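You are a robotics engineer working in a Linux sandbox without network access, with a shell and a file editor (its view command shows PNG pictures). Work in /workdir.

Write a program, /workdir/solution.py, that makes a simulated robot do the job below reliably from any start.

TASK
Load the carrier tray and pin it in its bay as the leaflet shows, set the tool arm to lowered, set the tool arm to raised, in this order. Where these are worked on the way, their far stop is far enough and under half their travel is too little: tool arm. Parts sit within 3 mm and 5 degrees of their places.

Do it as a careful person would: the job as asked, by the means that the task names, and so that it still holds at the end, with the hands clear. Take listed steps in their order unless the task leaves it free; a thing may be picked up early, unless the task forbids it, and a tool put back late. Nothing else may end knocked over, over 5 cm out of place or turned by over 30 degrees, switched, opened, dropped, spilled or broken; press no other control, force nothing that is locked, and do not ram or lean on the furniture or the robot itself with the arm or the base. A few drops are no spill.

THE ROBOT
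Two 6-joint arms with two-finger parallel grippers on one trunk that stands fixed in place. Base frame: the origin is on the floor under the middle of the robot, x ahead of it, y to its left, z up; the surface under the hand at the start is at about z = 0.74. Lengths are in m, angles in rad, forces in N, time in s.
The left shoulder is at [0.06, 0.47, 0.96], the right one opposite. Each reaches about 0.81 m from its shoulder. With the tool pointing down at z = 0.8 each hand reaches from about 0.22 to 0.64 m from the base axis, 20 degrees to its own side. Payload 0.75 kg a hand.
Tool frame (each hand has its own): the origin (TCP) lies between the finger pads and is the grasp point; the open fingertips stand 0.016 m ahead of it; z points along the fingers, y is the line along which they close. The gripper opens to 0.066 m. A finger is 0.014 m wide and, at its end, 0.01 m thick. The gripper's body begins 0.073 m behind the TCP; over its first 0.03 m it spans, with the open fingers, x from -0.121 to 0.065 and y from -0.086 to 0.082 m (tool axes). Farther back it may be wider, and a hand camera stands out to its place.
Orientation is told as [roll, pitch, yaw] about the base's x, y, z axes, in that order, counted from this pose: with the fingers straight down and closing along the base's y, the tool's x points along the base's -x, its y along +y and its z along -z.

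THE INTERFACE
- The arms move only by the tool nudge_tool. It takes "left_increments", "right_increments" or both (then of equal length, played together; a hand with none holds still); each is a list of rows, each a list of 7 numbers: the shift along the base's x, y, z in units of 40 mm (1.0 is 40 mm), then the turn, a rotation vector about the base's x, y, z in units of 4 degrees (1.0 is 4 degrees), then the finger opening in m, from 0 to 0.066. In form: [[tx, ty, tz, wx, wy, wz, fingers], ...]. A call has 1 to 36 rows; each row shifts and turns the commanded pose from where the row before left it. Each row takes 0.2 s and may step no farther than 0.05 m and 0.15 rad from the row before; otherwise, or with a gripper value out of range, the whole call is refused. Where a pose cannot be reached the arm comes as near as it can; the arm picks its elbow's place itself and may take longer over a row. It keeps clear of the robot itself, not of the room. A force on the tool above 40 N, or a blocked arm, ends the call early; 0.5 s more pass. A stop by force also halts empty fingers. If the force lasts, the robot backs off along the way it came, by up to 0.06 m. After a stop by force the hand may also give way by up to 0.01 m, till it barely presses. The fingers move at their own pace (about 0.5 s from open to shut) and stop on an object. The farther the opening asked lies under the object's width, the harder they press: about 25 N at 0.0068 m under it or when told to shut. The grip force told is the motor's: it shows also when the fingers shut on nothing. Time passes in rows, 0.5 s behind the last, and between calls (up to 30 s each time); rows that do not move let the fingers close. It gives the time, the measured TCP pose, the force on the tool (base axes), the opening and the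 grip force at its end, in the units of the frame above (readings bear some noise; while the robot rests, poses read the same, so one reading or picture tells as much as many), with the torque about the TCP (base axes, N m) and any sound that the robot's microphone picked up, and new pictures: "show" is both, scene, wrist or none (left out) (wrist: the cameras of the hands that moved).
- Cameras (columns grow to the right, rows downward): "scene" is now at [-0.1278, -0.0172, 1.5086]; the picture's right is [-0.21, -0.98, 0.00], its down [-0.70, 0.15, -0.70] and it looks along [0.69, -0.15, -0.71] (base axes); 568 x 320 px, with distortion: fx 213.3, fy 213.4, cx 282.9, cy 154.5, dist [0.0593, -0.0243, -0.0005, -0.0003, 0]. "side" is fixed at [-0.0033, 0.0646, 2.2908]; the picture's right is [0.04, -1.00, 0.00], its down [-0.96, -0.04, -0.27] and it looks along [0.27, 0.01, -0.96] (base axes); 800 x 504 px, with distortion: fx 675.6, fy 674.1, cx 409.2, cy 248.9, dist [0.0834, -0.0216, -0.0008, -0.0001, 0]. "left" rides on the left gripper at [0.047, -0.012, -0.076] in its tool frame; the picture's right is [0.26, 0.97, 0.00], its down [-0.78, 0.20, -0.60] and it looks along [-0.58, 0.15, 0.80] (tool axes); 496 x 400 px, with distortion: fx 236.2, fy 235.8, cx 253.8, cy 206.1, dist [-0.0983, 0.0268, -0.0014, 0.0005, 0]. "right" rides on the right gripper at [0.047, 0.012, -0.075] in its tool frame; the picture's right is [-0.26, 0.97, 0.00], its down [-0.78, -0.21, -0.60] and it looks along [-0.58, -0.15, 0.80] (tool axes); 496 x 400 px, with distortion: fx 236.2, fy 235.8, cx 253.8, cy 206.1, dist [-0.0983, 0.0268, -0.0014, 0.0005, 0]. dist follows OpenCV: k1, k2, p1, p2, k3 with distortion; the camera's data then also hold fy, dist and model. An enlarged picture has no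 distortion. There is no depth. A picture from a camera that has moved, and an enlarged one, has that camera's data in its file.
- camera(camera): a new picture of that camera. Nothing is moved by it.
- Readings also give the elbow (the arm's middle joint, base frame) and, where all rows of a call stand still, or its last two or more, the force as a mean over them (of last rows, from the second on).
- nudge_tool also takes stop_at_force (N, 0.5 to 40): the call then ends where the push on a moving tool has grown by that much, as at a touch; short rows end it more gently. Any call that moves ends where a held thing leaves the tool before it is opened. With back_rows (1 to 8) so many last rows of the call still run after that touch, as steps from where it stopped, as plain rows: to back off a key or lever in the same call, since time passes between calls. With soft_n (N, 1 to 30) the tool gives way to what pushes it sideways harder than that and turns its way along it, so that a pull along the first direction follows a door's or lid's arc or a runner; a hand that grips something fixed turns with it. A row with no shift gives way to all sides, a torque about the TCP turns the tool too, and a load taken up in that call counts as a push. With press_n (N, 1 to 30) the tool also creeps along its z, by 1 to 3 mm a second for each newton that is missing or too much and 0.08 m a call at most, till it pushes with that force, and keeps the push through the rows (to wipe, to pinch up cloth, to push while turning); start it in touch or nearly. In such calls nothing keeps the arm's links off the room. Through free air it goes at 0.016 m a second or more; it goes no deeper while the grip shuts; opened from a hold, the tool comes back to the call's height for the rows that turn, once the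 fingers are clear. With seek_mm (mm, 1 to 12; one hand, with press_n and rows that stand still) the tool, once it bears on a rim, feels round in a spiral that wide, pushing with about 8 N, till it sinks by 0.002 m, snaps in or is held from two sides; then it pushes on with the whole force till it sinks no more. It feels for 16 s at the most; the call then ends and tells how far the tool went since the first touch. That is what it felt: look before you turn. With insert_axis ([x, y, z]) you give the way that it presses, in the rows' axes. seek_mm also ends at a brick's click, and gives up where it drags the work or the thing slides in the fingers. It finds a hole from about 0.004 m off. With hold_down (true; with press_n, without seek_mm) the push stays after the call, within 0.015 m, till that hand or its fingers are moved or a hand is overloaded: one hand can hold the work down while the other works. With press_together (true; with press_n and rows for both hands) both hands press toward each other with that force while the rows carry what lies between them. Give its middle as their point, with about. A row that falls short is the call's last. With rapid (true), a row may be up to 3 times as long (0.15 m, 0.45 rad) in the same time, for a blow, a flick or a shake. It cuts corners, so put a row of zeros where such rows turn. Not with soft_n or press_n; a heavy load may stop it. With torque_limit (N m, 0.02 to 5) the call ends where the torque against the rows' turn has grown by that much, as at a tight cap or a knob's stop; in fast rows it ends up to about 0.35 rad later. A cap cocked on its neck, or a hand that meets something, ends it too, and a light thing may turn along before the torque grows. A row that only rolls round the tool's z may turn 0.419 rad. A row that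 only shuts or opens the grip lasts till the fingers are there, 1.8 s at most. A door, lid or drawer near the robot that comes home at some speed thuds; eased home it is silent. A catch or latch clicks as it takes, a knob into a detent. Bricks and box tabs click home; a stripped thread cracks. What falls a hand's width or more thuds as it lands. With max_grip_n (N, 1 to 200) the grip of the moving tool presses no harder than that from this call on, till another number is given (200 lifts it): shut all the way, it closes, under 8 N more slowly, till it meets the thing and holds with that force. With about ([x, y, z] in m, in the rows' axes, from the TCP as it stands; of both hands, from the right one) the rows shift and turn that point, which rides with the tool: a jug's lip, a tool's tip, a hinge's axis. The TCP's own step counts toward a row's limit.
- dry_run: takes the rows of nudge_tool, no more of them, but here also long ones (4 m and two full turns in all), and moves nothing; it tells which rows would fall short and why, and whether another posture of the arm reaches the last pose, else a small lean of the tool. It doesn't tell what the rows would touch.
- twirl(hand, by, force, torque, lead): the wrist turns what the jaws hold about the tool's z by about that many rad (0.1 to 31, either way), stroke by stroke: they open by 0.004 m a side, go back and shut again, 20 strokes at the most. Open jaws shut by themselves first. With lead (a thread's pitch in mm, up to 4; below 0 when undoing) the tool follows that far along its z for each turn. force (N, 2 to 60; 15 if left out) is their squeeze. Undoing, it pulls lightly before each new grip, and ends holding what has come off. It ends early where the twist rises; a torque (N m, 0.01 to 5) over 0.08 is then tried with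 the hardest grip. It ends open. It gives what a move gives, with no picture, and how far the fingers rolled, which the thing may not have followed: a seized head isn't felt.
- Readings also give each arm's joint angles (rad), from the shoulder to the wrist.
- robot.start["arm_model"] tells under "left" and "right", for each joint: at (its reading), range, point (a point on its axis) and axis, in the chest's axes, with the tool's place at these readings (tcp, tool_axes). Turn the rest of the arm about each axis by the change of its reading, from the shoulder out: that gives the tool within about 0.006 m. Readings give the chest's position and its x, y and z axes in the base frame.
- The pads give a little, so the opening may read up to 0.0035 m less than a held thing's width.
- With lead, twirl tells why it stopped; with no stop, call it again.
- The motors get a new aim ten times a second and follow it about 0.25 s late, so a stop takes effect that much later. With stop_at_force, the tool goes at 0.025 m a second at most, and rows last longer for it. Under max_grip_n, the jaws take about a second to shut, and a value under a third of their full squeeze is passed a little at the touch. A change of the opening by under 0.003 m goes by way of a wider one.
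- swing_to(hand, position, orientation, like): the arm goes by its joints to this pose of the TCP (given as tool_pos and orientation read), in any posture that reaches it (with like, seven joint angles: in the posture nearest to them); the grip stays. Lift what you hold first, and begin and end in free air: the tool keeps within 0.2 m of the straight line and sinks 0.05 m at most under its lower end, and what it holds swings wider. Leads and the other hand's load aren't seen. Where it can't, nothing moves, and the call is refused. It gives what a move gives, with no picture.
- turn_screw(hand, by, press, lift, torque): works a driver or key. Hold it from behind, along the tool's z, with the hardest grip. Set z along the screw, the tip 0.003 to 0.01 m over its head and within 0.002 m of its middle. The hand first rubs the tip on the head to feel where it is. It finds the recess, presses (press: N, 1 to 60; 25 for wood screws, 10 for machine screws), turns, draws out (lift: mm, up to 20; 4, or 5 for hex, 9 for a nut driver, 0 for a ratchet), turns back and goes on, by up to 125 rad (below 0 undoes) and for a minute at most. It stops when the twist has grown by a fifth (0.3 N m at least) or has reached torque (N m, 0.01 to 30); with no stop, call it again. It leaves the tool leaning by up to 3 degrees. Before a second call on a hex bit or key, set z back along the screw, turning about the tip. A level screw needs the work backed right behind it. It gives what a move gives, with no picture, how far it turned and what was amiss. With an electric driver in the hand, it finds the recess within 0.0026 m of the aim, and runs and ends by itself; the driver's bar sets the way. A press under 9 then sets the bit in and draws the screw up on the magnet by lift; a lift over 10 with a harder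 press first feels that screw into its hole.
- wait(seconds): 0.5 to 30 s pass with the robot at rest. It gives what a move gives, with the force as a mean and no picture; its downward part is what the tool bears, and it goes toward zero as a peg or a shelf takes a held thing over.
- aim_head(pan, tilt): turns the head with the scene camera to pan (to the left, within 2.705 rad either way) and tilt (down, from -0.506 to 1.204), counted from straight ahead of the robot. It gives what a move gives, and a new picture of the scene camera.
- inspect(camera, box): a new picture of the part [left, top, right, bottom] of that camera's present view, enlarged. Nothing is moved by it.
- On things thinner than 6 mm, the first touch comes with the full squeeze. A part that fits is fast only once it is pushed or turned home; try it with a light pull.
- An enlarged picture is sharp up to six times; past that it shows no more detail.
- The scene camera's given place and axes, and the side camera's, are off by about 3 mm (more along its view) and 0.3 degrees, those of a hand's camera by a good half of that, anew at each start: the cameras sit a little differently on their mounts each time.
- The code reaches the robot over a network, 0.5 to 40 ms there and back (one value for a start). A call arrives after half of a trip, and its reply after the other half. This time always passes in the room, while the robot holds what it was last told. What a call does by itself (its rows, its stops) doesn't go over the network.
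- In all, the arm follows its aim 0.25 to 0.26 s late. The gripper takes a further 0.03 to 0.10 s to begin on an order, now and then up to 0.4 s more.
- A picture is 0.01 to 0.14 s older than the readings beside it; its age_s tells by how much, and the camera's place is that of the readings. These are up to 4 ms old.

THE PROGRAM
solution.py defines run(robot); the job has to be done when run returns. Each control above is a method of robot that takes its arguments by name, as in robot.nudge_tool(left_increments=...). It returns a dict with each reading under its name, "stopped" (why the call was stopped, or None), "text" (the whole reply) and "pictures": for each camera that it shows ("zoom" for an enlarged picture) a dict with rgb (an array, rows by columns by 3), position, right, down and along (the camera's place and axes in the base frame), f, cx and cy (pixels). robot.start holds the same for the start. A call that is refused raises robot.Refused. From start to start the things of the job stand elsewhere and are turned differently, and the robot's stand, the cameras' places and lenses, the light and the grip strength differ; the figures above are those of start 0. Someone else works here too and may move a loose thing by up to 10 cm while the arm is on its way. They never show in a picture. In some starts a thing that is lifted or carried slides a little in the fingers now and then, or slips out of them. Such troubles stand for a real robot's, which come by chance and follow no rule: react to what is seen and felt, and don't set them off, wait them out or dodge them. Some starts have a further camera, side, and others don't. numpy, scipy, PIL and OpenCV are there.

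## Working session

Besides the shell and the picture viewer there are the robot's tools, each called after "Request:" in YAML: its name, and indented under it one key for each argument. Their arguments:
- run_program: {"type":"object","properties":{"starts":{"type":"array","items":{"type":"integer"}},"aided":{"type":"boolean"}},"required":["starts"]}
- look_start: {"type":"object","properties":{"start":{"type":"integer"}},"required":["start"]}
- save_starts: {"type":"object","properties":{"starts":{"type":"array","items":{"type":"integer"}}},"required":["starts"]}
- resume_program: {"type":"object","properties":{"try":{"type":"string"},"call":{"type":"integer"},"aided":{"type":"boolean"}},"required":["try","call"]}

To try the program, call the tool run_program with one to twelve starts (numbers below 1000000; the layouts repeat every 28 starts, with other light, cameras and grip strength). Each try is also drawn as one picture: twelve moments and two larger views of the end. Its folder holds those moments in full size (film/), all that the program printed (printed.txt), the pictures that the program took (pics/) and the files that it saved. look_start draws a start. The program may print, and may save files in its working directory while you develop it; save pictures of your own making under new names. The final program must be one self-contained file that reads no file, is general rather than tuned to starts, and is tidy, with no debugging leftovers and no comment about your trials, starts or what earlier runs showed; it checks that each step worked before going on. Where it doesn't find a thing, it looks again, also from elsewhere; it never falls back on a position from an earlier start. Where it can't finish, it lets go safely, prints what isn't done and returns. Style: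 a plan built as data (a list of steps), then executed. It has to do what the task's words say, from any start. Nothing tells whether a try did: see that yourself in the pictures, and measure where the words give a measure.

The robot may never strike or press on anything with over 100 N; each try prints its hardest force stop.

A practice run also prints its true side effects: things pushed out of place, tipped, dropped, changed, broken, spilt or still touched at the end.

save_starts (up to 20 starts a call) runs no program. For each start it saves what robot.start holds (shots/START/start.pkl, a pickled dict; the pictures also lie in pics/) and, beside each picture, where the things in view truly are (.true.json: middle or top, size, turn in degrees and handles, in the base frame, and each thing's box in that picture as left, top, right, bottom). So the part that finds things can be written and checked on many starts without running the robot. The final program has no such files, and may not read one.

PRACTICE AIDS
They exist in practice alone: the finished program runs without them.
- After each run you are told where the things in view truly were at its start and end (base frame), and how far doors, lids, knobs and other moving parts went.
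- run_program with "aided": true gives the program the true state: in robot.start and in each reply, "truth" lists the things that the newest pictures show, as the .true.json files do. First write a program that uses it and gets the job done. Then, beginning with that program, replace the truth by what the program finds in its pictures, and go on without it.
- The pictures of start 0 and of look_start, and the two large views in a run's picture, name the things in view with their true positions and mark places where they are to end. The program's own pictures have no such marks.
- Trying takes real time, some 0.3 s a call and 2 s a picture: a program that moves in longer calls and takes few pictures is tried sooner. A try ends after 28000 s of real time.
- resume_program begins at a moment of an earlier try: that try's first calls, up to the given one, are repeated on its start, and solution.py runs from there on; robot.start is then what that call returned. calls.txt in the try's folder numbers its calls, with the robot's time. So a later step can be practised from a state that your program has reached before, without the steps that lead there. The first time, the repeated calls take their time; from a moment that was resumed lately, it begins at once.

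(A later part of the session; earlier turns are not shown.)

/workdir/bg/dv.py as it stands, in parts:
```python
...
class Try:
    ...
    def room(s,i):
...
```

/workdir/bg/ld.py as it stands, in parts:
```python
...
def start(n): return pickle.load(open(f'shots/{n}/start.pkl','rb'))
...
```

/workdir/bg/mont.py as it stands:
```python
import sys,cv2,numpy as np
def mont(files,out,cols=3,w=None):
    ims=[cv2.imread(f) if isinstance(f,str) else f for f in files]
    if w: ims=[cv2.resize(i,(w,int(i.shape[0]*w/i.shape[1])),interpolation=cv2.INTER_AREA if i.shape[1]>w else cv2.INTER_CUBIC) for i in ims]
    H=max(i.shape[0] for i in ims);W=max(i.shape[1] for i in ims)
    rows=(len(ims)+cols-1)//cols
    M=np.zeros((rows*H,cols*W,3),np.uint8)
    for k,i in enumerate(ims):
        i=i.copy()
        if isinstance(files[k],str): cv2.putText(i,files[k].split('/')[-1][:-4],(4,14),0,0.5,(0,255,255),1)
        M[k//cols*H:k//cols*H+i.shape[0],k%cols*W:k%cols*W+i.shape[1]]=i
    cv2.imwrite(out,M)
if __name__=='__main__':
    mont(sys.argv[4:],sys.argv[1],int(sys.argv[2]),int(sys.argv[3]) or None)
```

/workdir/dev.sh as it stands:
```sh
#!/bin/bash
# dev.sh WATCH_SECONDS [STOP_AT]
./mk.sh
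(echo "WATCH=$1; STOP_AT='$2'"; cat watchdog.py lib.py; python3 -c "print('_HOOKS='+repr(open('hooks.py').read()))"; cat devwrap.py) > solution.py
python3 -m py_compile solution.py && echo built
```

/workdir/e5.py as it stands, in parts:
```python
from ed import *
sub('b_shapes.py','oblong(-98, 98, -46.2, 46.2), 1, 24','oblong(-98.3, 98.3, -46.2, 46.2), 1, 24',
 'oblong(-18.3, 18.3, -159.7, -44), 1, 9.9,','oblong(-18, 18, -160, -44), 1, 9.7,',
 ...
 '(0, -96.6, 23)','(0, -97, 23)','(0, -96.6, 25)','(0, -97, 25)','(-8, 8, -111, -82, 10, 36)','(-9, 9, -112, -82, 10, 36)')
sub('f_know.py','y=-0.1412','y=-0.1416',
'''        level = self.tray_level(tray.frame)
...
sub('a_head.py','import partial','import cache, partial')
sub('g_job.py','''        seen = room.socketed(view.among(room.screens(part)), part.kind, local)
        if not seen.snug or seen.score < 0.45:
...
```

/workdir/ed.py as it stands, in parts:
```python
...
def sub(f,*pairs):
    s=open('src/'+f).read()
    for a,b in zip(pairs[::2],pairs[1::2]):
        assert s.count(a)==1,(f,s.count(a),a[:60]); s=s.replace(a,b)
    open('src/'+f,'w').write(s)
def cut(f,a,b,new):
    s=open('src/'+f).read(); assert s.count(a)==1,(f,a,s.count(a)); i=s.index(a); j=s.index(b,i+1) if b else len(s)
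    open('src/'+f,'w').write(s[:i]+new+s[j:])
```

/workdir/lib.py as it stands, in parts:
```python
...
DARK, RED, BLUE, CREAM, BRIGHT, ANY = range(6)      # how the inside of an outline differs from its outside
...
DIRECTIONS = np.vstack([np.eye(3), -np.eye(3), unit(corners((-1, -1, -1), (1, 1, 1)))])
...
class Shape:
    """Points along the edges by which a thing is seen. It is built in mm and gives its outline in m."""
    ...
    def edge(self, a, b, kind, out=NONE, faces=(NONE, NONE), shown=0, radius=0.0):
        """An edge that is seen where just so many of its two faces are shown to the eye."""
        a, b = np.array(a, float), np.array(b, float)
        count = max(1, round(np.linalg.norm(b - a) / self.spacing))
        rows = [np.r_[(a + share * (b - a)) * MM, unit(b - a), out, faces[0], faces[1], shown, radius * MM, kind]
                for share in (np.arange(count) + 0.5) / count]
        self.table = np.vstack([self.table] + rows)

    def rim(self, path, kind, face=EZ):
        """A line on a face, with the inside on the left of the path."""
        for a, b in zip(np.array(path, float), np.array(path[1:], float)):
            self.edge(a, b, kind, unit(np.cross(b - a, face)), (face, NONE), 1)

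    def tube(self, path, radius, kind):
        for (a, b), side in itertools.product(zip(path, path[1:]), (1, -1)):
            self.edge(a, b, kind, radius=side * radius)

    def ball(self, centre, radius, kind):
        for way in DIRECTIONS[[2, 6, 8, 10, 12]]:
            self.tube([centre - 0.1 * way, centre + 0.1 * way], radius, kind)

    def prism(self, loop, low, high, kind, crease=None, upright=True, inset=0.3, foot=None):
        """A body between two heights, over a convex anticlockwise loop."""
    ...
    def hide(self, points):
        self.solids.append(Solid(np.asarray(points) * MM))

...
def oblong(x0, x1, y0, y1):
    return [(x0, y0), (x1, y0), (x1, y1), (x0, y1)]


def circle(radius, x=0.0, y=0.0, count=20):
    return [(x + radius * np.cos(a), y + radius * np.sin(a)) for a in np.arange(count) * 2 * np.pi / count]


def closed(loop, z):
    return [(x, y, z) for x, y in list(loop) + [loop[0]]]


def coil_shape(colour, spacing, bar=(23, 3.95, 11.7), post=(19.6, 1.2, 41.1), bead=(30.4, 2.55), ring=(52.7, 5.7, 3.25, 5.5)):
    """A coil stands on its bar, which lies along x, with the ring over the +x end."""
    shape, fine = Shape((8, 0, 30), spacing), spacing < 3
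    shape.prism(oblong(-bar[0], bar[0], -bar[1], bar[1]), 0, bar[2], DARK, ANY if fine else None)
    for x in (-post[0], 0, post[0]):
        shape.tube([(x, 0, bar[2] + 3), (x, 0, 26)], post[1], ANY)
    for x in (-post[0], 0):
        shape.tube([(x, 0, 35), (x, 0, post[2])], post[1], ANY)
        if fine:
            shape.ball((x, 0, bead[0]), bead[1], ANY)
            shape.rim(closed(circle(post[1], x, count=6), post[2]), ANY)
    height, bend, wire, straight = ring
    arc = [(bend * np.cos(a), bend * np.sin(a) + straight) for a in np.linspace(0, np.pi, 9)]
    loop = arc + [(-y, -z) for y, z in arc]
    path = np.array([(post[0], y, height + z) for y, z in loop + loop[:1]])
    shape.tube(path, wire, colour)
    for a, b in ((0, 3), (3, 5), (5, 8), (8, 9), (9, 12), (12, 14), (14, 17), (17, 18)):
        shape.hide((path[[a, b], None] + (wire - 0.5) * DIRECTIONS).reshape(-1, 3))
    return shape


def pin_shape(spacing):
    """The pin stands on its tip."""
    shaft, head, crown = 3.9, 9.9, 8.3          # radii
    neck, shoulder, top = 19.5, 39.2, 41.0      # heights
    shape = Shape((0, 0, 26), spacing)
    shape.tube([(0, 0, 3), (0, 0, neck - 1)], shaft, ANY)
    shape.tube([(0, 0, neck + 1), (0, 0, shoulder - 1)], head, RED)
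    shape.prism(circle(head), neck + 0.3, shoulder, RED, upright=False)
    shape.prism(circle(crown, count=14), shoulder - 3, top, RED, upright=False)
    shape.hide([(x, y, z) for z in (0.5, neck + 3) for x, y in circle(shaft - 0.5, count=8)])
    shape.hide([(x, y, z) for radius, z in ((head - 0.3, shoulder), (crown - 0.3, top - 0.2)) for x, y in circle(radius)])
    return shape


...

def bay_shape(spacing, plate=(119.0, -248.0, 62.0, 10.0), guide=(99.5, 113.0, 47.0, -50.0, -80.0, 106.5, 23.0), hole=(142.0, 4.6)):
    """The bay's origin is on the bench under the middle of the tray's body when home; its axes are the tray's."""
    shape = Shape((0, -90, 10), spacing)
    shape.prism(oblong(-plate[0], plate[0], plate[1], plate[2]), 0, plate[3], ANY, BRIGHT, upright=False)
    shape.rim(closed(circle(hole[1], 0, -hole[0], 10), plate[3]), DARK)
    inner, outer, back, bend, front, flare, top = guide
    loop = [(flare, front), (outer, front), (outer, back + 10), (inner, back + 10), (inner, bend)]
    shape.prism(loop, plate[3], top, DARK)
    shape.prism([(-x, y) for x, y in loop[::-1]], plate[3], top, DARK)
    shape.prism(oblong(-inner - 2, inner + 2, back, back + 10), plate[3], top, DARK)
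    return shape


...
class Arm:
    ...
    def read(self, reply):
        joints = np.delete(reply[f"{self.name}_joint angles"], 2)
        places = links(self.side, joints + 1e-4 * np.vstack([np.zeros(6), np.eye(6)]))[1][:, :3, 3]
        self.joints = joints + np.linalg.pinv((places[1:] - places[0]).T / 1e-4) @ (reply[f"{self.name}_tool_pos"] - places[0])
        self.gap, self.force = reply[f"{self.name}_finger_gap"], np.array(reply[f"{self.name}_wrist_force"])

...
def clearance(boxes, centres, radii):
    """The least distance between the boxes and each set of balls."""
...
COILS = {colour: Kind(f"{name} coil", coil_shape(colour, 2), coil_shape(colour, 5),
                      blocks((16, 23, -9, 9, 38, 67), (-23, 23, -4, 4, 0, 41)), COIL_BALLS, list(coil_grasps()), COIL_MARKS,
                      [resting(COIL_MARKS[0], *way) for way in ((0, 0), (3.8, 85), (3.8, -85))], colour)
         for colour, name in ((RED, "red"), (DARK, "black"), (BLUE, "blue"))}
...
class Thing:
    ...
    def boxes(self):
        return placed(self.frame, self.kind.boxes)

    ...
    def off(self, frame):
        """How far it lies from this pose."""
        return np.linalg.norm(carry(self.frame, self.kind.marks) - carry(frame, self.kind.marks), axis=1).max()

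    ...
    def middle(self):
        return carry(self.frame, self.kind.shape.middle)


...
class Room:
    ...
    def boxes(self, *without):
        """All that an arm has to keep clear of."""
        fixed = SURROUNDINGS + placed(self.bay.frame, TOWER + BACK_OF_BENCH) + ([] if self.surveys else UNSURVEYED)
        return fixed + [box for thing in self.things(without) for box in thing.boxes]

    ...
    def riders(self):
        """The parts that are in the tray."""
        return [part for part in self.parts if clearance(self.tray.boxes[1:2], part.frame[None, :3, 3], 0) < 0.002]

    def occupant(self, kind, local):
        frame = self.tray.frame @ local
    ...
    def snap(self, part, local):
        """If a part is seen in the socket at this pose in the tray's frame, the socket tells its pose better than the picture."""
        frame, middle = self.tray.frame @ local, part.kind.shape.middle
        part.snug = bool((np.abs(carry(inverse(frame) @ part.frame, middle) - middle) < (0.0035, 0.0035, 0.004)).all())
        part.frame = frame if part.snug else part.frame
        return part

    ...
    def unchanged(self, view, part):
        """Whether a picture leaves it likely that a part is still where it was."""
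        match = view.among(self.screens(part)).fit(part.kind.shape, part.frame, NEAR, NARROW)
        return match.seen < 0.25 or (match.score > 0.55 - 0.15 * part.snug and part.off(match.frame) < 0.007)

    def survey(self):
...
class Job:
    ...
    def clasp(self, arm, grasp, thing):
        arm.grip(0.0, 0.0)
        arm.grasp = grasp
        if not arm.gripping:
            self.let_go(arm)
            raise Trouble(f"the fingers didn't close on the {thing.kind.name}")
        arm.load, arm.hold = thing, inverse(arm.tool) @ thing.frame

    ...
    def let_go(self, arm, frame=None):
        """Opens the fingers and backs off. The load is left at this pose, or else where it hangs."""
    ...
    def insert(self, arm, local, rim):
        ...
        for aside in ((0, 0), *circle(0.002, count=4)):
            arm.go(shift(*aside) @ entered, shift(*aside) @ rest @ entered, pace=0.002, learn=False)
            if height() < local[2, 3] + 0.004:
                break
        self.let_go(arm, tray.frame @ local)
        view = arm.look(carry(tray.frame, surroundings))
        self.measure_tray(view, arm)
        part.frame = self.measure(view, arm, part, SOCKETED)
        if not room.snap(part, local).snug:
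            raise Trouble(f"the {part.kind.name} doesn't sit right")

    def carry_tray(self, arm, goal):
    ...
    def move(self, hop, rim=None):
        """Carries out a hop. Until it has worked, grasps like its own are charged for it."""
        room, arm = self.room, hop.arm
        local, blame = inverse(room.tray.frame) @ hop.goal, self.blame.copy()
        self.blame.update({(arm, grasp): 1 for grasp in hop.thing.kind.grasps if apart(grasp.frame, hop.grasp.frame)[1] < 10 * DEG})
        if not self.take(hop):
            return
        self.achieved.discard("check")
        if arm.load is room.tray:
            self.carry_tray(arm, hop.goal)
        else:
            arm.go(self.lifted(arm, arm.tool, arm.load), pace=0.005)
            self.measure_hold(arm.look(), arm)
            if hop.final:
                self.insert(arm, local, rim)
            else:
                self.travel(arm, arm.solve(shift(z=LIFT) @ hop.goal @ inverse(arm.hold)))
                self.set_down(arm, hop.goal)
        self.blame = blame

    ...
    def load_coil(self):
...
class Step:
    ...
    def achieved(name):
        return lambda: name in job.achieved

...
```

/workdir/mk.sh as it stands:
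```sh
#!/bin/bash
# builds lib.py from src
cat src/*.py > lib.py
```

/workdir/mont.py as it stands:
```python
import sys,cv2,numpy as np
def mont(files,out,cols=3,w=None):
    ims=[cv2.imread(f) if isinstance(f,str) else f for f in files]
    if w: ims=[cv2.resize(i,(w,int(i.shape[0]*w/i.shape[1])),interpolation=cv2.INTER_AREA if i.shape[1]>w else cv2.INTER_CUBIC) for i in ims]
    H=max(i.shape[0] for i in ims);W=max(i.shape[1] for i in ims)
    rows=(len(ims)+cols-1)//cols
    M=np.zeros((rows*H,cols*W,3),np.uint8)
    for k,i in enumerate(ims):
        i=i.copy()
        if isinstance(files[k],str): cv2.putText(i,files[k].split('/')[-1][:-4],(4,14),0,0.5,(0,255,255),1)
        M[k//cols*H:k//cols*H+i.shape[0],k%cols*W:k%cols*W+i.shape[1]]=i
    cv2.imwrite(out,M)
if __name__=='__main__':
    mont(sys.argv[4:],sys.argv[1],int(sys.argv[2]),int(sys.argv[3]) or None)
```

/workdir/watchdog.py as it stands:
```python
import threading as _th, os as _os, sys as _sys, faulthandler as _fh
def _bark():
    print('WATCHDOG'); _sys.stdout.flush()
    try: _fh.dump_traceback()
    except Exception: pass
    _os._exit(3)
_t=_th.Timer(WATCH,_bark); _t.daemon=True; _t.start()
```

```bash
cd /workdir; cp -r src src_023; cat ed.py; cat > t1.py <<'EOF'
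from ed import *
sub('f_know.py','''        """The parts that are in the tray."""
        return [part for part in self.parts if clearance(self.tray.boxes[1:2], part.frame[None, :3, 3], 0) < 0.002]
''','''        """The parts that are in the tray."""
        body = self.tray.boxes[1:2]
        return [part for part in self.parts if part.snug or clearance(body, part.frame[None, :3, 3], 0) < 0.002]
''')
sub('f_know.py','''        return match.seen < 0.25 or (match.score > 0.55 - 0.15 * part.snug and part.off(match.frame) < 0.007)
''','''        confirmed = match.score > 0.55 - 0.15 * part.snug and part.off(match.frame) < 0.007
        return part.score > 0 and (confirmed or match.seen < 0.25)
''')
sub('g_job.py','''        if not room.snap(part, local).snug:
            raise''','''        if not room.snap(part, local).snug:
            part.score = 0.0        # it is left to the next survey to tell where it is
            raise''')
sub('g_job.py','''        self.achieved.discard("check")
''','''        self.achieved -= {"check", "lowered", "raised", "finish"}
''')
sub('g_job.py','''        self.let_go(arm)
        self.achieved.discard("survey")
''','''        self.let_go(arm)
        self.achieved -= {"survey", "lowered", "raised", "finish"}
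''')
cut('b_shapes.py','def coil_shape(','def pin_shape(','''def coil_shape(colour, spacing):
    """A coil stands on its bar, which lies along x and bears three posts, with the ring over the +x end."""
    pitch, post, tip = 19.6, 1.2, 41.1                      # the posts' spacing, radius and height
    height, bend, wire, straight = 52.7, 5.7, 3.25, 5.5     # the ring's middle, its radii and half its straight sides
    shape, fine = Shape((8, 0, 30), spacing), spacing < 3
    shape.prism(oblong(-23, 23, -3.95, 3.95), 0, 11.7, DARK, ANY if fine else None)
    for x in (-pitch, 0, pitch):
        shape.tube([(x, 0, 14.7), (x, 0, 26)], post, ANY)
    for x in (-pitch, 0):
        shape.tube([(x, 0, 35), (x, 0, tip)], post, ANY)
        if fine:
            shape.ball((x, 0, 30.4), 2.55, ANY)
            shape.rim(closed(circle(post, x, count=6), tip), ANY)
    arc = [(bend * np.cos(a), bend * np.sin(a) + straight) for a in np.linspace(0, np.pi, 9)]
    loop = arc + [(-y, -z) for y, z in arc]
    path = np.array([(pitch, y, height + z) for y, z in loop + loop[:1]])
    shape.tube(path, wire, colour)
    for a, b in ((0, 3), (3, 5), (5, 8), (8, 9), (9, 12), (12, 14), (14, 17), (17, 18)):
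        shape.hide((path[[a, b], None] + (wire - 0.5) * DIRECTIONS).reshape(-1, 3))
    return shape


''')
s=open('src/b_shapes.py').read()
s=s[:s.index('def bay_shape(')]+'''def bay_shape(spacing):
    """The bay's origin is on the bench under the middle of the tray's body when home; its axes are the tray's."""
    plate, top = 10, 23     # heights
    guide = [(106.5, -80), (113, -80), (113, 57), (99.5, 57), (99.5, -50)]
    shape = Shape((0, -90, 10), spacing)
    shape.prism(oblong(-119, 119, -248, 62), 0, plate, ANY, BRIGHT, upright=False)
    shape.rim(closed(circle(4.6, 0, -142, 10), plate), DARK)
    for loop in (guide, [(-x, y) for x, y in guide[::-1]], oblong(-101.5, 101.5, 47, 57)):
        shape.prism(loop, plate, top, DARK)
    return shape


def head_shape(spacing):
    """The tool arm's head with its handle, in the bay's axes, when raised."""
    reach, half, height, radius = 169.5, 28.6, 198, 6.8     # of the handle
    shape = Shape((60, 0, height), spacing)
    shape.prism(oblong(-72, 102, -36, 36), 191, 202.5, ANY)
    shape.tube([(reach, 8 - half, height), (reach, half - 8, height)], radius, DARK)
    for y in (-half, half):
        shape.tube([(106, y, height), (reach - 8, y, height)], radius, DARK)
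    return shape


def leaflet_shape(spacing):
    """The printed face of the leaflet with its drawing of the tray, from the middle of its lower edge."""
    tongue = closed(oblong(-88.8, -46.5, 15.6, 107.2), 0)
    shape = Shape((-40, 150, 0), spacing)
    shape.rim(closed(oblong(-210, 210, 0, 306), 0), ANY)
    for path in (closed(oblong(-185.6, 54.6, 107.2, 228), 0), tongue[:3], tongue[3:]):
        shape.rim(path, CREAM)
    shape.rim(closed(oblong(-77.8, -57.5, 56.8, 89.5), 0), DARK)
    return shape


def rack_shape(spacing):
    """The empty rack beside the bay, from under its middle."""
    shape = Shape((0, 0, 20), spacing)
    shape.prism(oblong(-70, 70, -67.8, 67.8), 0, 20, ANY, BRIGHT)
    for x, y in itertools.product((-36, 36), (-48, 0, 48)):
        shape.rim(closed(oblong(x - 24.1, x + 24.1, y - 4.4, y + 4.4), 20), DARK)
    return shape
'''
open('src/b_shapes.py','w').write(s)
EOF
cp lib.py lib_old.py; python3 t1.py; ./mk.sh; python3 - <<'EOF'
import lib, lib_old, numpy as np
for n in ('TRAY','HEAD','BAY','RACK','LEAFLET','PIN'):
    a,b=getattr(lib,n),getattr(lib_old,n); print(n,np.abs(a.shape.table-b.shape.table).max(),np.abs(a.sketch.table-b.sketch.table).max())
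print(np.abs(lib.COILS[0].shape.table-lib_old.COILS[0].shape.table).max())
EOF
awk 'length>130{c++} END{print c}' lib.py; awk 'length>140{print FILENAME": "FNR": "length}' src/*.py; python3 -m pyflakes lib.py 2>&1 | head; which black ruff
```

```text
import sys
def sub(f,*pairs):
    s=open('src/'+f).read()
    for a,b in zip(pairs[::2],pairs[1::2]):
        assert s.count(a)==1,(f,s.count(a),a[:60]); s=s.replace(a,b)
    open('src/'+f,'w').write(s)
def cut(f,a,b,new):
    s=open('src/'+f).read(); assert s.count(a)==1,(f,a,s.count(a)); i=s.index(a); j=s.index(b,i+1) if b else len(s)
    open('src/'+f,'w').write(s[:i]+new+s[j:])
TRAY 0.0 0.0
HEAD 0.0 0.0
BAY 0.0 0.0
RACK 0.0 0.0
LEAFLET 0.0 0.0
PIN 0.0 0.0
0.0
35
src/f_know.py: 305: 142
src/f_know.py: 342: 148
src/g_job.py: 191: 165
python3.13: No module named pyflakeswhich: no black in (/usr/local/sbin:/usr/local/bin:/usr/sbin:/usr/bin:/sbin:/bin)
which: no ruff in (/usr/local/sbin:/usr/local/bin:/usr/sbin:/usr/bin:/sbin:/bin)
```

```bash
cd /workdir; ./dev.sh 2300
```

```text
built
```

Request:
run_program:
  starts: [1019,2030,3013,4023,5004,6013,7022,8003]
  aided: true

```text
start 1019: the program did not end by itself; ended at 724 s after 253 calls; force stops 0; side effects: none; picture: runs/024_start1019/film.png
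truly, at the start (base frame, m): carrier tray middle [0.465, 0.381, 0.758], turned -162.0 degrees; sample coil middle [0.345, -0.114, 0.783], turned 122.0 degrees; sample coil middle [0.477, -0.427, 0.773], turned 29.0 degrees; sample coil middle [0.51, 0.002, 0.783], turned 39.0 degrees; sample coil middle [0.302, 0.023, 0.783], turned 153.0 degrees; sample coil middle [0.55, -0.287, 0.773], turned -26.0 degrees; sample coil middle [0.478, -0.212, 0.773], turned 90.0 degrees; index pin middle [0.407, 0.209, 0.76], turned -56.0 degrees; tool arm middle [0.505, -0.021, 0.981], slid to 0.0 (shut 0.0, open 0.08); fourth feeler middle [0.483, 0.042, 0.913], slid to -0.0 (shut 0.0, open 0.007); fifth feeler middle [0.483, -0.019, 0.913], slid to -0.0 (shut 0.0, open 0.007); parts bin middle [0.77, -0.42, 0.785], turned -90.0 degrees
truly, at the end (base frame, m): carrier tray middle [0.465, 0.38, 0.758], turned -161.0 degrees; sample coil middle [0.548, 0.324, 0.785], turned -162.0 degrees; sample coil middle [0.491, 0.305, 0.785], turned -161.0 degrees; sample coil middle [0.535, 0.366, 0.785], turned -161.0 degrees; sample coil middle [0.434, 0.285, 0.785], turned -162.0 degrees; sample coil middle [0.55, -0.287, 0.773], turned -26.0 degrees; sample coil middle [0.419, 0.327, 0.785], turned -161.0 degrees; index pin middle [0.407, 0.209, 0.76], turned -56.0 degrees; tool arm middle [0.505, -0.021, 0.981], slid to -0.0 (shut 0.0, open 0.08); leaflet middle [0.77, 0.323, 0.873], turned -96.0 degrees
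truly, parts that move: tool arm slides from 0 (shut) to 80 (open) mm: 0 at the start, 0 to 0 on the way, -0 at the end; fourth feeler slides from 0 (shut) to 7 (open) mm: -0 at the start, -0 to -0 on the way, -0 at the end; fifth feeler slides from 0 (shut) to 7 (open) mm: -0 at the start, -0 to -0 on the way, -0 at the end; sixth feeler slides from 0 (shut) to 7 (open) mm: -0 at the start, -0 to -0 on the way, -0 at the end; second feeler slides from 0 (shut) to 7 (open) mm: -0 at the start, -0 to -0 on the way, -0 at the end; first feeler slides from 0 (shut) to 7 (open) mm: -0 at the start, -0 to -0 on the way, -0 at the end; third feeler slides from 0 (shut) to 7 (open) mm: -0 at the start, -0 to -0 on the way, -0 at the end

start 2030: the program ran to its end; ended at 1195 s after 438 calls; force stops 1, the hardest at 43 N; side effects: none; picture: runs/024_start2030/film.png
truly, at the start (base frame, m): carrier tray middle [0.504, 0.417, 0.758], turned -82.0 degrees; sample coil middle [0.305, 0.162, 0.783], turned -13.0 degrees; sample coil middle [0.476, 0.078, 0.783], turned -71.0 degrees; sample coil middle [0.584, -0.134, 0.773], turned 129.0 degrees; sample coil middle [0.476, -0.198, 0.773], turned 89.0 degrees; sample coil middle [0.325, -0.376, 0.773], turned -169.0 degrees; sample coil middle [0.49, 0.011, 0.783], turned 0.0 degrees; index pin middle [0.34, 0.268, 0.76], turned 145.0 degrees; tool arm middle [0.555, 0.029, 0.981], slid to 0.0 (shut 0.0, open 0.08); fourth feeler middle [0.533, 0.092, 0.913], slid to -0.0 (shut 0.0, open 0.007); sixth feeler middle [0.533, -0.03, 0.913], slid to -0.0 (shut 0.0, open 0.007)
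truly, at the end (base frame, m): carrier tray middle [0.498, 0.05, 0.768], turned -90.0 degrees; sample coil middle [0.578, 0.111, 0.795], turned -90.0 degrees; sample coil middle [0.534, -0.011, 0.795], turned -90.0 degrees; sample coil middle [0.534, 0.111, 0.795], turned -90.0 degrees; sample coil middle [0.578, -0.011, 0.795], turned -90.0 degrees; sample coil middle [0.534, 0.05, 0.795], turned -90.0 degrees; sample coil middle [0.577, 0.05, 0.795], turned -90.0 degrees; index pin middle [0.413, 0.05, 0.761], turned 55.0 degrees; tool arm middle [0.555, 0.029, 0.981], slid to -0.0 (shut 0.0, open 0.08)
truly, parts that move: tool arm slides from 0 (shut) to 80 (open) mm: 0 at the start, 0 to 80 on the way, -0 at the end; fourth feeler slides from 0 (shut) to 7 (open) mm: -0 at the start, -0 to 3.2 on the way, -0 at the end; sixth feeler slides from 0 (shut) to 7 (open) mm: -0 at the start, -0 to 3.2 on the way, -0 at the end; first feeler slides from 0 (shut) to 7 (open) mm: -0 at the start, -0 to 3.2 on the way, -0 at the end; fifth feeler slides from 0 (shut) to 7 (open) mm: -0 at the start, -0 to 3.2 on the way, -0 at the end; third feeler slides from 0 (shut) to 7 (open) mm: -0 at the start, -0 to 3.2 on the way, -0 at the end; second feeler slides from 0 (shut) to 7 (open) mm: -0 at the start, -0 to 3.2 on the way, -0 at the end
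load coil 3: the blue coil isn't where it was
load coil 3: the blue coil isn't where it was
slide the tray home: the left arm was stopped: stopped in row 5 (left hand): the force on the tool passed its limit at 43 N (the readings are from after the stop); the commanded pose is now the measured one
lower the tool arm: the tool arm isn't where it was
calls 439 real 1266 cpu 361

start 3013: the program ran to its end; ended at 1329 s after 497 calls; force stops 0; side effects: none; picture: runs/024_start3013/film.png
truly, at the start (base frame, m): carrier tray middle [0.451, 0.259, 0.758], turned -116.0 degrees; sample coil middle [0.306, -0.21, 0.773], turned -127.0 degrees; sample coil middle [0.475, -0.255, 0.773], turned 169.0 degrees; sample coil middle [0.472, -0.079, 0.783], turned -67.0 degrees; sample coil middle [0.399, -0.122, 0.783], turned -18.0 degrees; sample coil middle [0.338, -0.484, 0.773], turned -97.0 degrees; sample coil middle [0.379, -0.032, 0.783], turned 24.0 degrees; index pin middle [0.258, 0.14, 0.76], turned 126.0 degrees; tool arm middle [0.505, -0.071, 0.981], slid to 0.0 (shut 0.0, open 0.08); fourth feeler middle [0.483, -0.008, 0.913], slid to -0.0 (shut 0.0, open 0.007); fifth feeler middle [0.483, -0.069, 0.913], slid to -0.0 (shut 0.0, open 0.007)
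truly, at the end (base frame, m): carrier tray middle [0.448, -0.05, 0.768], turned -90.0 degrees; sample coil middle [0.483, -0.049, 0.795], turned -90.0 degrees; sample coil middle [0.483, -0.11, 0.795], turned -90.0 degrees; sample coil middle [0.527, -0.111, 0.795], turned -90.0 degrees; sample coil middle [0.483, 0.012, 0.795], turned -90.0 degrees; sample coil middle [0.527, 0.01, 0.795], turned -90.0 degrees; sample coil middle [0.527, -0.051, 0.795], turned -90.0 degrees; index pin middle [0.363, -0.051, 0.761], turned -28.0 degrees; tool arm middle [0.505, -0.071, 0.981], slid to 0.0 (shut 0.0, open 0.08)
truly, parts that move: tool arm slides from 0 (shut) to 80 (open) mm: 0 at the start, 0 to 80 on the way, 0 at the end; fourth feeler slides from 0 (shut) to 7 (open) mm: -0 at the start, -0 to 3.2 on the way, -0 at the end; fifth feeler slides from 0 (shut) to 7 (open) mm: -0 at the start, -0 to 3.2 on the way, -0 at the end; first feeler slides from 0 (shut) to 7 (open) mm: -0 at the start, -0 to -0 on the way, -0 at the end; sixth feeler slides from 0 (shut) to 7 (open) mm: -0 at the start, -0 to 3.2 on the way, -0 at the end; third feeler slides from 0 (shut) to 7 (open) mm: -0 at the start, -0 to 3.2 on the way, -0 at the end; second feeler slides from 0 (shut) to 7 (open) mm: -0 at the start, -0 to 3.2 on the way, -0 at the end
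pin the tray: the pin doesn't go in
calls 498 real 1258 cpu 324

start 4023: the program ran to its end; ended at 1022 s after 373 calls; force stops 3, the hardest at 40 N; side effects: ta tray is still touched; ta arm is still touched; picture: runs/024_start4023/film.png
truly, at the start (base frame, m): carrier tray middle [0.425, 0.266, 0.758], turned 19.0 degrees; sample coil middle [0.52, -0.172, 0.773], turned 118.0 degrees; sample coil middle [0.461, -0.024, 0.783], turned 79.0 degrees; sample coil middle [0.264, -0.34, 0.773], turned 176.0 degrees; sample coil middle [0.415, 0.072, 0.783], turned -147.0 degrees; sample coil middle [0.247, -0.266, 0.773], turned -76.0 degrees; sample coil middle [0.238, -0.066, 0.773], turned 124.0 degrees; index pin middle [0.255, 0.244, 0.76], turned -82.0 degrees; tool arm middle [0.505, -0.021, 0.981], slid to 0.0 (shut 0.0, open 0.08); fourth feeler middle [0.483, 0.042, 0.913], slid to -0.0 (shut 0.0, open 0.007)
truly, at the end (base frame, m): carrier tray middle [0.435, -0.001, 0.768], turned -89.0 degrees; sample coil middle [0.513, 0.061, 0.796], turned -88.0 degrees; sample coil middle [0.514, -0.001, 0.796], turned -89.0 degrees; sample coil middle [0.515, -0.062, 0.796], turned -90.0 degrees; sample coil middle [0.47, 0.061, 0.796], turned -90.0 degrees; sample coil middle [0.47, 0.0, 0.796], turned -89.0 degrees; sample coil middle [0.471, -0.062, 0.796], turned -90.0 degrees; index pin middle [0.255, 0.244, 0.76], turned -82.0 degrees; tool arm middle [0.505, -0.021, 0.961], slid to 0.0199 (shut 0.0, open 0.08); fifth feeler middle [0.483, -0.019, 0.893], slid to -0.0 (shut 0.0, open 0.007); sixth feeler middle [0.483, -0.08, 0.893], slid to -0.0 (shut 0.0, open 0.007)
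truly, parts that move: tool arm slides from 0 (shut) to 80 (open) mm: 0 at the start, 0 to 19.9 on the way, 19.9 at the end; fourth feeler slides from 0 (shut) to 7 (open) mm: -0 at the start, -0 to -0 on the way, -0 at the end; first feeler slides from 0 (shut) to 7 (open) mm: -0 at the start, -0 to -0 on the way, -0 at the end; fifth feeler slides from 0 (shut) to 7 (open) mm: -0 at the start, -0 to -0 on the way, -0 at the end; sixth feeler slides from 0 (shut) to 7 (open) mm: -0 at the start, -0 to -0 on the way, -0 at the end; third feeler slides from 0 (shut) to 7 (open) mm: -0 at the start, -0 to -0 on the way, -0 at the end; second feeler slides from 0 (shut) to 7 (open) mm: -0 at the start, -0 to -0 on the way, -0 at the end
slide the tray home: the left arm was stopped: stopped in row 4 (left hand): the force on the tool passed its limit at 40 N (the readings are from after the stop); the commanded pose is now the measured one
slide the tray home: the left arm was stopped: stopped in row 4 (left hand): the force on the tool passed its limit at 40 N (the readings are from after the stop); the commanded pose is now the measured one
DEV STOP the left arm was stopped: stopped in row 4 (left hand): the force on the tool passed its limit at 40 N (the readings are from after the stop); the commanded pose is now the measured one
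calls 374 real 1066 cpu 265

start 5004: the program ran to its end; ended at 106 s after 36 calls; force stops 0; side effects: none; picture: runs/024_start5004/film.png
truly, at the start (base frame, m): carrier tray middle [0.438, 0.342, 0.758], turned 162.0 degrees; sample coil middle [0.344, -0.123, 0.773], turned 161.0 degrees; sample coil middle [0.494, -0.11, 0.773], turned -10.0 degrees; sample coil middle [0.281, -0.121, 0.773], turned -106.0 degrees; sample coil middle [0.511, -0.006, 0.783], turned 119.0 degrees; sample coil middle [0.414, 0.022, 0.783], turned 10.0 degrees; sample coil middle [0.49, 0.091, 0.783], turned -27.0 degrees; index pin middle [0.599, 0.225, 0.76], turned 150.0 degrees; tool arm middle [0.555, 0.029, 0.981], slid to 0.0 (shut 0.0, open 0.08); sixth feeler middle [0.533, -0.031, 0.913], slid to -0.0 (shut 0.0, open 0.007); fifth feeler middle [0.533, 0.03, 0.913], slid to -0.0 (shut 0.0, open 0.007); fourth feeler middle [0.533, 0.091, 0.913], slid to -0.0 (shut 0.0, open 0.007)
truly, at the end (base frame, m): carrier tray middle [0.438, 0.342, 0.758], turned 162.0 degrees; sample coil middle [0.344, -0.123, 0.773], turned 161.0 degrees; sample coil middle [0.494, -0.11, 0.773], turned -10.0 degrees; sample coil middle [0.281, -0.121, 0.773], turned -106.0 degrees; sample coil middle [0.511, -0.006, 0.783], turned 119.0 degrees; sample coil middle [0.414, 0.022, 0.783], turned 10.0 degrees; sample coil middle [0.49, 0.091, 0.783], turned -27.0 degrees; index pin middle [0.599, 0.225, 0.76], turned 150.0 degrees; tool arm middle [0.555, 0.029, 0.981], slid to 0.0 (shut 0.0, open 0.08); leaflet middle [0.771, 0.375, 0.873], turned -83.0 degrees
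truly, parts that move: tool arm slides from 0 (shut) to 80 (open) mm: 0 at the start, 0 to 0 on the way, 0 at the end; sixth feeler slides from 0 (shut) to 7 (open) mm: -0 at the start, -0 to -0 on the way, -0 at the end; fifth feeler slides from 0 (shut) to 7 (open) mm: -0 at the start, -0 to -0 on the way, -0 at the end; fourth feeler slides from 0 (shut) to 7 (open) mm: -0 at the start, -0 to -0 on the way, -0 at the end; first feeler slides from 0 (shut) to 7 (open) mm: -0 at the start, -0 to -0 on the way, -0 at the end; second feeler slides from 0 (shut) to 7 (open) mm: -0 at the start, -0 to -0 on the way, -0 at the end
calibrate the left arm: there is no clear way for the left arm
calibrate the left arm: there is no clear way for the left arm
DEV STOP there is no clear way for the left arm
calls 37 real 122 cpu 31

start 6013: the program did not end by itself; ended at 261 s after 79 calls; force stops 0; side effects: none; picture: runs/024_start6013/film.png
truly, at the start (base frame, m): carrier tray middle [0.455, 0.363, 0.758], turned 38.0 degrees; sample coil middle [0.571, 0.034, 0.783], turned -15.0 degrees; sample coil middle [0.575, -0.271, 0.773], turned 15.0 degrees; sample coil middle [0.487, 0.083, 0.783], turned 77.0 degrees; sample coil middle [0.394, 0.084, 0.783], turned 156.0 degrees; sample coil middle [0.478, -0.333, 0.773], turned 164.0 degrees; sample coil middle [0.419, -0.118, 0.773], turned -30.0 degrees; index pin middle [0.332, -0.106, 0.76], turned 76.0 degrees; tool arm middle [0.555, 0.029, 0.981], slid to 0.0 (shut 0.0, open 0.08); fourth feeler middle [0.533, 0.092, 0.913], slid to -0.0 (shut 0.0, open 0.007); sixth feeler middle [0.533, -0.03, 0.913], slid to -0.0 (shut 0.0, open 0.007)
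truly, at the end (base frame, m): carrier tray middle [0.456, 0.363, 0.758], turned 38.0 degrees; sample coil middle [0.571, 0.034, 0.783], turned -15.0 degrees; sample coil middle [0.575, -0.271, 0.773], turned 15.0 degrees; sample coil middle [0.487, 0.083, 0.783], turned 77.0 degrees; sample coil middle [0.387, 0.353, 0.785], turned 38.0 degrees; sample coil middle [0.478, -0.333, 0.773], turned 164.0 degrees; sample coil middle [0.419, -0.118, 0.773], turned -30.0 degrees; index pin middle [0.332, -0.106, 0.76], turned 76.0 degrees; tool arm middle [0.555, 0.029, 0.981], slid to 0.0 (shut 0.0, open 0.08); leaflet middle [0.797, 0.396, 0.873], turned -98.0 degrees
truly, parts that move: tool arm slides from 0 (shut) to 80 (open) mm: 0 at the start, 0 to 0 on the way, 0 at the end; fourth feeler slides from 0 (shut) to 7 (open) mm: -0 at the start, -0 to -0 on the way, -0 at the end; sixth feeler slides from 0 (shut) to 7 (open) mm: -0 at the start, -0 to -0 on the way, -0 at the end; fifth feeler slides from 0 (shut) to 7 (open) mm: -0 at the start, -0 to -0 on the way, -0 at the end; first feeler slides from 0 (shut) to 7 (open) mm: -0 at the start, -0 to -0 on the way, -0 at the end; third feeler slides from 0 (shut) to 7 (open) mm: -0 at the start, -0 to -0 on the way, -0 at the end; second feeler slides from 0 (shut) to 7 (open) mm: -0 at the start, -0 to -0 on the way, -0 at the end

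start 7022: the program ran to its end; ended at 1108 s after 323 calls; force stops 0; side effects: none; picture: runs/024_start7022/film.png
truly, at the start (base frame, m): carrier tray middle [0.527, 0.31, 0.758], turned -45.0 degrees; sample coil middle [0.487, 0.024, 0.783], turned -28.0 degrees; sample coil middle [0.384, -0.304, 0.773], turned 154.0 degrees; sample coil middle [0.58, -0.105, 0.773], turned -84.0 degrees; sample coil middle [0.485, -0.339, 0.773], turned -22.0 degrees; sample coil middle [0.373, -0.067, 0.783], turned 39.0 degrees; sample coil middle [0.51, -0.13, 0.773], turned 29.0 degrees; index pin middle [0.279, 0.018, 0.76], turned 63.0 degrees; tool arm middle [0.555, 0.029, 0.981], slid to 0.0 (shut 0.0, open 0.08); fourth feeler middle [0.533, 0.091, 0.913], slid to -0.0 (shut 0.0, open 0.007); fifth feeler middle [0.533, 0.03, 0.913], slid to -0.0 (shut 0.0, open 0.007)
truly, at the end (base frame, m): carrier tray middle [0.527, 0.31, 0.758], turned -45.0 degrees; sample coil middle [0.552, 0.335, 0.785], turned -45.0 degrees; sample coil middle [0.594, 0.293, 0.785], turned -45.0 degrees; sample coil middle [0.626, 0.323, 0.785], turned -45.0 degrees; sample coil middle [0.508, 0.377, 0.785], turned -46.0 degrees; sample coil middle [0.54, 0.409, 0.785], turned -45.0 degrees; sample coil middle [0.51, -0.13, 0.773], turned 29.0 degrees; index pin middle [0.279, 0.018, 0.76], turned 63.0 degrees; tool arm middle [0.555, 0.029, 0.981], slid to 0.0 (shut 0.0, open 0.08); parts bin middle [0.82, -0.37, 0.785], turned -90.0 degrees; probe tip packet middle [0.84, -0.37, 0.77], turned -94.0 degrees
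truly, parts that move: tool arm slides from 0 (shut) to 80 (open) mm: 0 at the start, 0 to 0 on the way, 0 at the end; fourth feeler slides from 0 (shut) to 7 (open) mm: -0 at the start, -0 to -0 on the way, -0 at the end; fifth feeler slides from 0 (shut) to 7 (open) mm: -0 at the start, -0 to -0 on the way, -0 at the end; first feeler slides from 0 (shut) to 7 (open) mm: -0 at the start, -0 to -0 on the way, -0 at the end; sixth feeler slides from 0 (shut) to 7 (open) mm: -0 at the start, -0 to -0 on the way, -0 at the end; third feeler slides from 0 (shut) to 7 (open) mm: -0 at the start, -0 to -0 on the way, -0 at the end; second feeler slides from 0 (shut) to 7 (open) mm: -0 at the start, -0 to -0 on the way, -0 at the end
load coil 4: the black coil isn't where it was
load coil 5: the black coil isn't where it was
DEV STOP the black coil isn't where it was
calls 324 real 1193 cpu 392

start 8003: the program ran to its end; ended at 1234 s after 436 calls; force stops 0; side effects: none; picture: runs/024_start8003/film.png
truly, at the start (base frame, m): carrier tray middle [0.467, 0.244, 0.758], turned 112.0 degrees; sample coil middle [0.377, -0.46, 0.773], turned 1.0 degrees; sample coil middle [0.593, -0.312, 0.773], turned 118.0 degrees; sample coil middle [0.575, -0.141, 0.783], turned -174.0 degrees; sample coil middle [0.478, -0.225, 0.773], turned -164.0 degrees; sample coil middle [0.527, -0.084, 0.783], turned 76.0 degrees; sample coil middle [0.289, -0.143, 0.773], turned 58.0 degrees; index pin middle [0.462, 0.076, 0.76], turned 117.0 degrees; tool arm middle [0.555, -0.071, 0.981], slid to 0.0 (shut 0.0, open 0.08); fourth feeler middle [0.533, -0.008, 0.913], slid to -0.0 (shut 0.0, open 0.007); fifth feeler middle [0.533, -0.069, 0.913],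 slid to -0.0 (shut 0.0, open 0.007)
truly, at the end (base frame, m): carrier tray middle [0.498, -0.05, 0.768], turned -90.0 degrees; sample coil middle [0.577, 0.012, 0.795], turned -90.0 degrees; sample coil middle [0.533, -0.11, 0.795], turned -90.0 degrees; sample coil middle [0.533, 0.011, 0.795], turned -90.0 degrees; sample coil middle [0.578, -0.111, 0.795], turned -90.0 degrees; sample coil middle [0.533, -0.049, 0.795], turned -90.0 degrees; sample coil middle [0.578, -0.05, 0.795], turned -91.0 degrees; index pin middle [0.414, -0.05, 0.761], turned 57.0 degrees; tool arm middle [0.555, -0.071, 0.981], slid to 0.0 (shut 0.0, open 0.08)
truly, parts that move: tool arm slides from 0 (shut) to 80 (open) mm: 0 at the start, 0 to 80 on the way, 0 at the end; fourth feeler slides from 0 (shut) to 7 (open) mm: -0 at the start, -0 to 3.2 on the way, -0 at the end; fifth feeler slides from 0 (shut) to 7 (open) mm: -0 at the start, -0 to 3.2 on the way, -0 at the end; first feeler slides from 0 (shut) to 7 (open) mm: -0 at the start, -0 to -0 on the way, -0 at the end; sixth feeler slides from 0 (shut) to 7 (open) mm: -0 at the start, -0 to 3.2 on the way, -0 at the end; third feeler slides from 0 (shut) to 7 (open) mm: -0 at the start, -0 to -0 on the way, -0 at the end; second feeler slides from 0 (shut) to 7 (open) mm: -0 at the start, -0 to -0 on the way, -0 at the end
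load coil 6: the blue coil isn't where it was
calls 437 real 1265 cpu 349
```

```bash
cd /workdir; for s in 1019 6013; do echo == $s; tail -12 runs/024_start$s/printed.txt | cut -c1-200; tail -8 runs/024_start$s/dev.txt | cut -c1-250; done; cat watchdog.py; echo == 5004; cut -c1-250 runs/024_start5004/dev.txt | tail -30
```

```text
== 1019
[248 763s]     approach miss [-0.1  0.1  1.2] joints [-0.2 -2.9  1.1  0.4  0.7  1.7]
[249 764s]     go miss [-0.2  0.1  0.1] [-0.  -0.1  0. ] F [-1.8  0.8  3.4]
[250 765s]     go miss [-1.4  0.4  1. ] [-0.  -0.1 -0.1] F [-2.   1.3  6.6]
[252 767s]   grip 0.022 gap 22.3
[253 768s]     go miss [0.5 0.1 1.9] [-0.5 -0.6 -0.2] F [-0.8 -0.3 -4.4]
[254 769s]     tray 0.78 0.36 moved [0.2 -0.6 0.4|0.1 0.1 0.1]
[254 773s]     measure red coil 0.7 0.84 moved [0.1 -0.2 0.2|-1.2 -0.1 0.3]
[254 773s] STEP load coil 6 6
== 6013
[74 325s]     approach miss [ 0.1 -0.6  0.9] joints [ 2.3 -0.4 -2.5 -1.4  4.4  3.2]
[75 327s]     go miss [ 0.9 -0.2  0.7] [0.  0.  0.1] F [ 1.  -0.6  2.8]
[76 328s]     go miss [0.9 0.3 1.5] [ 0.1 -0.1  0. ] F [ 2.3 -0.6  8.3]
[78 329s]   grip 0.022 gap 22.0
[79 330s]     go miss [ 1.1 -2.  -0. ] [-0.7 -0.1 -0.1] F [ 0.1  0.9 -5.6]
[80 332s]     tray 0.74 0.28 moved [-0.0 -0.7 0.2|-0.1 -0.0 0.3]
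[80 340s]     measure blue coil 0.65 0.58 moved [0.8 -0.9 -1.5|-1.4 -0.6 0.7]
[80 340s] STEP load coil 2 6
import threading as _th, os as _os, sys as _sys, faulthandler as _fh
def _bark():
    print('WATCHDOG'); _sys.stdout.flush()
    try: _fh.dump_traceback()
    except Exception: pass
    _os._exit(3)
_t=_th.Timer(WATCH,_bark); _t.daemon=True; _t.start()
== 5004
[1 0s] STEP move the arms out of the camera's way 6
[3 3s] STEP find the bay 2
[5 9s]   note bay 0.77 1.0 moved [-0.0 0.2 -0.3|0.0 0.1 0.0]
[6 11s]   note rack 0.94 1.0 moved [0.0 0.0 -0.0|-0.0 0.0 0.0]
[6 11s] STEP read the leaflet 2
[8 17s] STEP calibrate the left arm 4
[10 22s]   tray [424.9 292.4 740.0|0.0 0.0 161.6] in bay [-238.8 -141.0 0.0|-0.0 -0.0 -108.5]
[10 22s]   note tray 0.91 1.0 moved [1.4 1.5 2.6|-0.3 0.1 0.1]
[12 25s]   note tray 0.8 0.94 moved [-2.7 11.7 3.6|0.7 1.6 -0.2]
[15 32s]   note tray 0.82 0.84 moved [6.4 -4.6 -4.2|-0.8 -0.9 0.1]
[17 37s]   note tray 0.82 0.9 moved [-0.5 -0.7 -2.7|-0.2 -0.1 0.3]
[17 39s] TROUBLE there is no clear way for the left arm
[17 39s] STEP calibrate the left arm 3
[20 49s]   tray [418.0 289.9 740.0|0.0 0.0 161.7] in bay [-238.4 -138.4 0.0|-0.0 -0.0 -108.4]
[20 49s]   note tray 0.91 1.0 moved [0.5 0.5 0.9|-0.0 -0.2 0.0]
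[22 55s]   note tray 0.8 0.93 moved [0.3 0.3 1.3|0.4 -0.3 0.1]
[25 65s]   note tray 0.83 0.84 moved [8.3 -5.3 -5.8|-0.9 -1.1 0.1]
[27 77s]   note tray 0.84 0.91 moved [-0.3 -0.6 -2.8|-0.3 -0.1 0.1]
[27 84s] TROUBLE there is no clear way for the left arm
[27 84s] STEP calibrate the left arm 2
[30 94s]   tray [418.3 289.8 740.0|0.0 0.0 161.7] in bay [-238.4 -138.4 0.0|-0.0 -0.0 -108.4]
[30 94s]   note tray 0.91 1.0 moved [0.4 0.5 0.8|0.0 -0.1 0.0]
[32 100s]   note tray 0.8 0.93 moved [1.1 0.2 1.1|0.3 -0.4 0.1]
[35 109s]   note tray 0.82 0.84 moved [8.0 -6.3 -6.0|-1.0 -1.0 0.2]
[37 118s]   note tray 0.83 0.9 moved [-0.7 -0.3 -2.8|-0.3 -0.2 0.2]
[37 122s] TROUBLE there is no clear way for the left arm
[37 122s] END
```

```bash
cd /workdir; cat /sys/fs/cgroup/memory.events /sys/fs/cgroup/memory.max /sys/fs/cgroup/memory.peak 2>&1 | head -12; dmesg 2>/dev/null | tail -5; ls runs/024_start1019; wc -c runs/024_start1019/printed.txt; cat > t2.py <<'EOF'
from dv import *
import resource,sys,time,tracemalloc
T=Try(sys.argv[1]); i=max(T.views); R=T.room(i)
J=Job.__new__(Job); J.room=R; J.arms=R.arms; J.blame=Counter(); J.achieved=set()
print('rss0',resource.getrusage(0).ru_maxrss/1e3)
J.move=lambda hop,rim=None: print(hop.thing.kind.name,hop.final,hop.cost)
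tracemalloc.start(); t=time.time()
J.load_coil(); print(time.time()-t,'peak',tracemalloc.get_traced_memory()[1]/1e6,'rss',resource.getrusage(0).ru_maxrss/1e3)
EOF
for s in 1019 6013; do OMP_NUM_THREADS=1 timeout 200 python3 t2.py 024_start$s; done
```

```text
cat: /sys/fs/cgroup/memory.events: No such file or directory
cat: /sys/fs/cgroup/memory.max: No such file or directory
cat: /sys/fs/cgroup/memory.peak: No such file or directory
calls.txt
dev.txt
film
film.png
log.pk
pics
printed.txt
solution.py
views.pk
0 runs/024_start1019/printed.txt
rss0 127.728
red coil False 5.3923482234393525
16.420454263687134 peak 1128.600334 rss 1252.5
rss0 114.884
black coil False 3.844149640125031
15.285145998001099 peak 1007.656295 rss 1119.956
```

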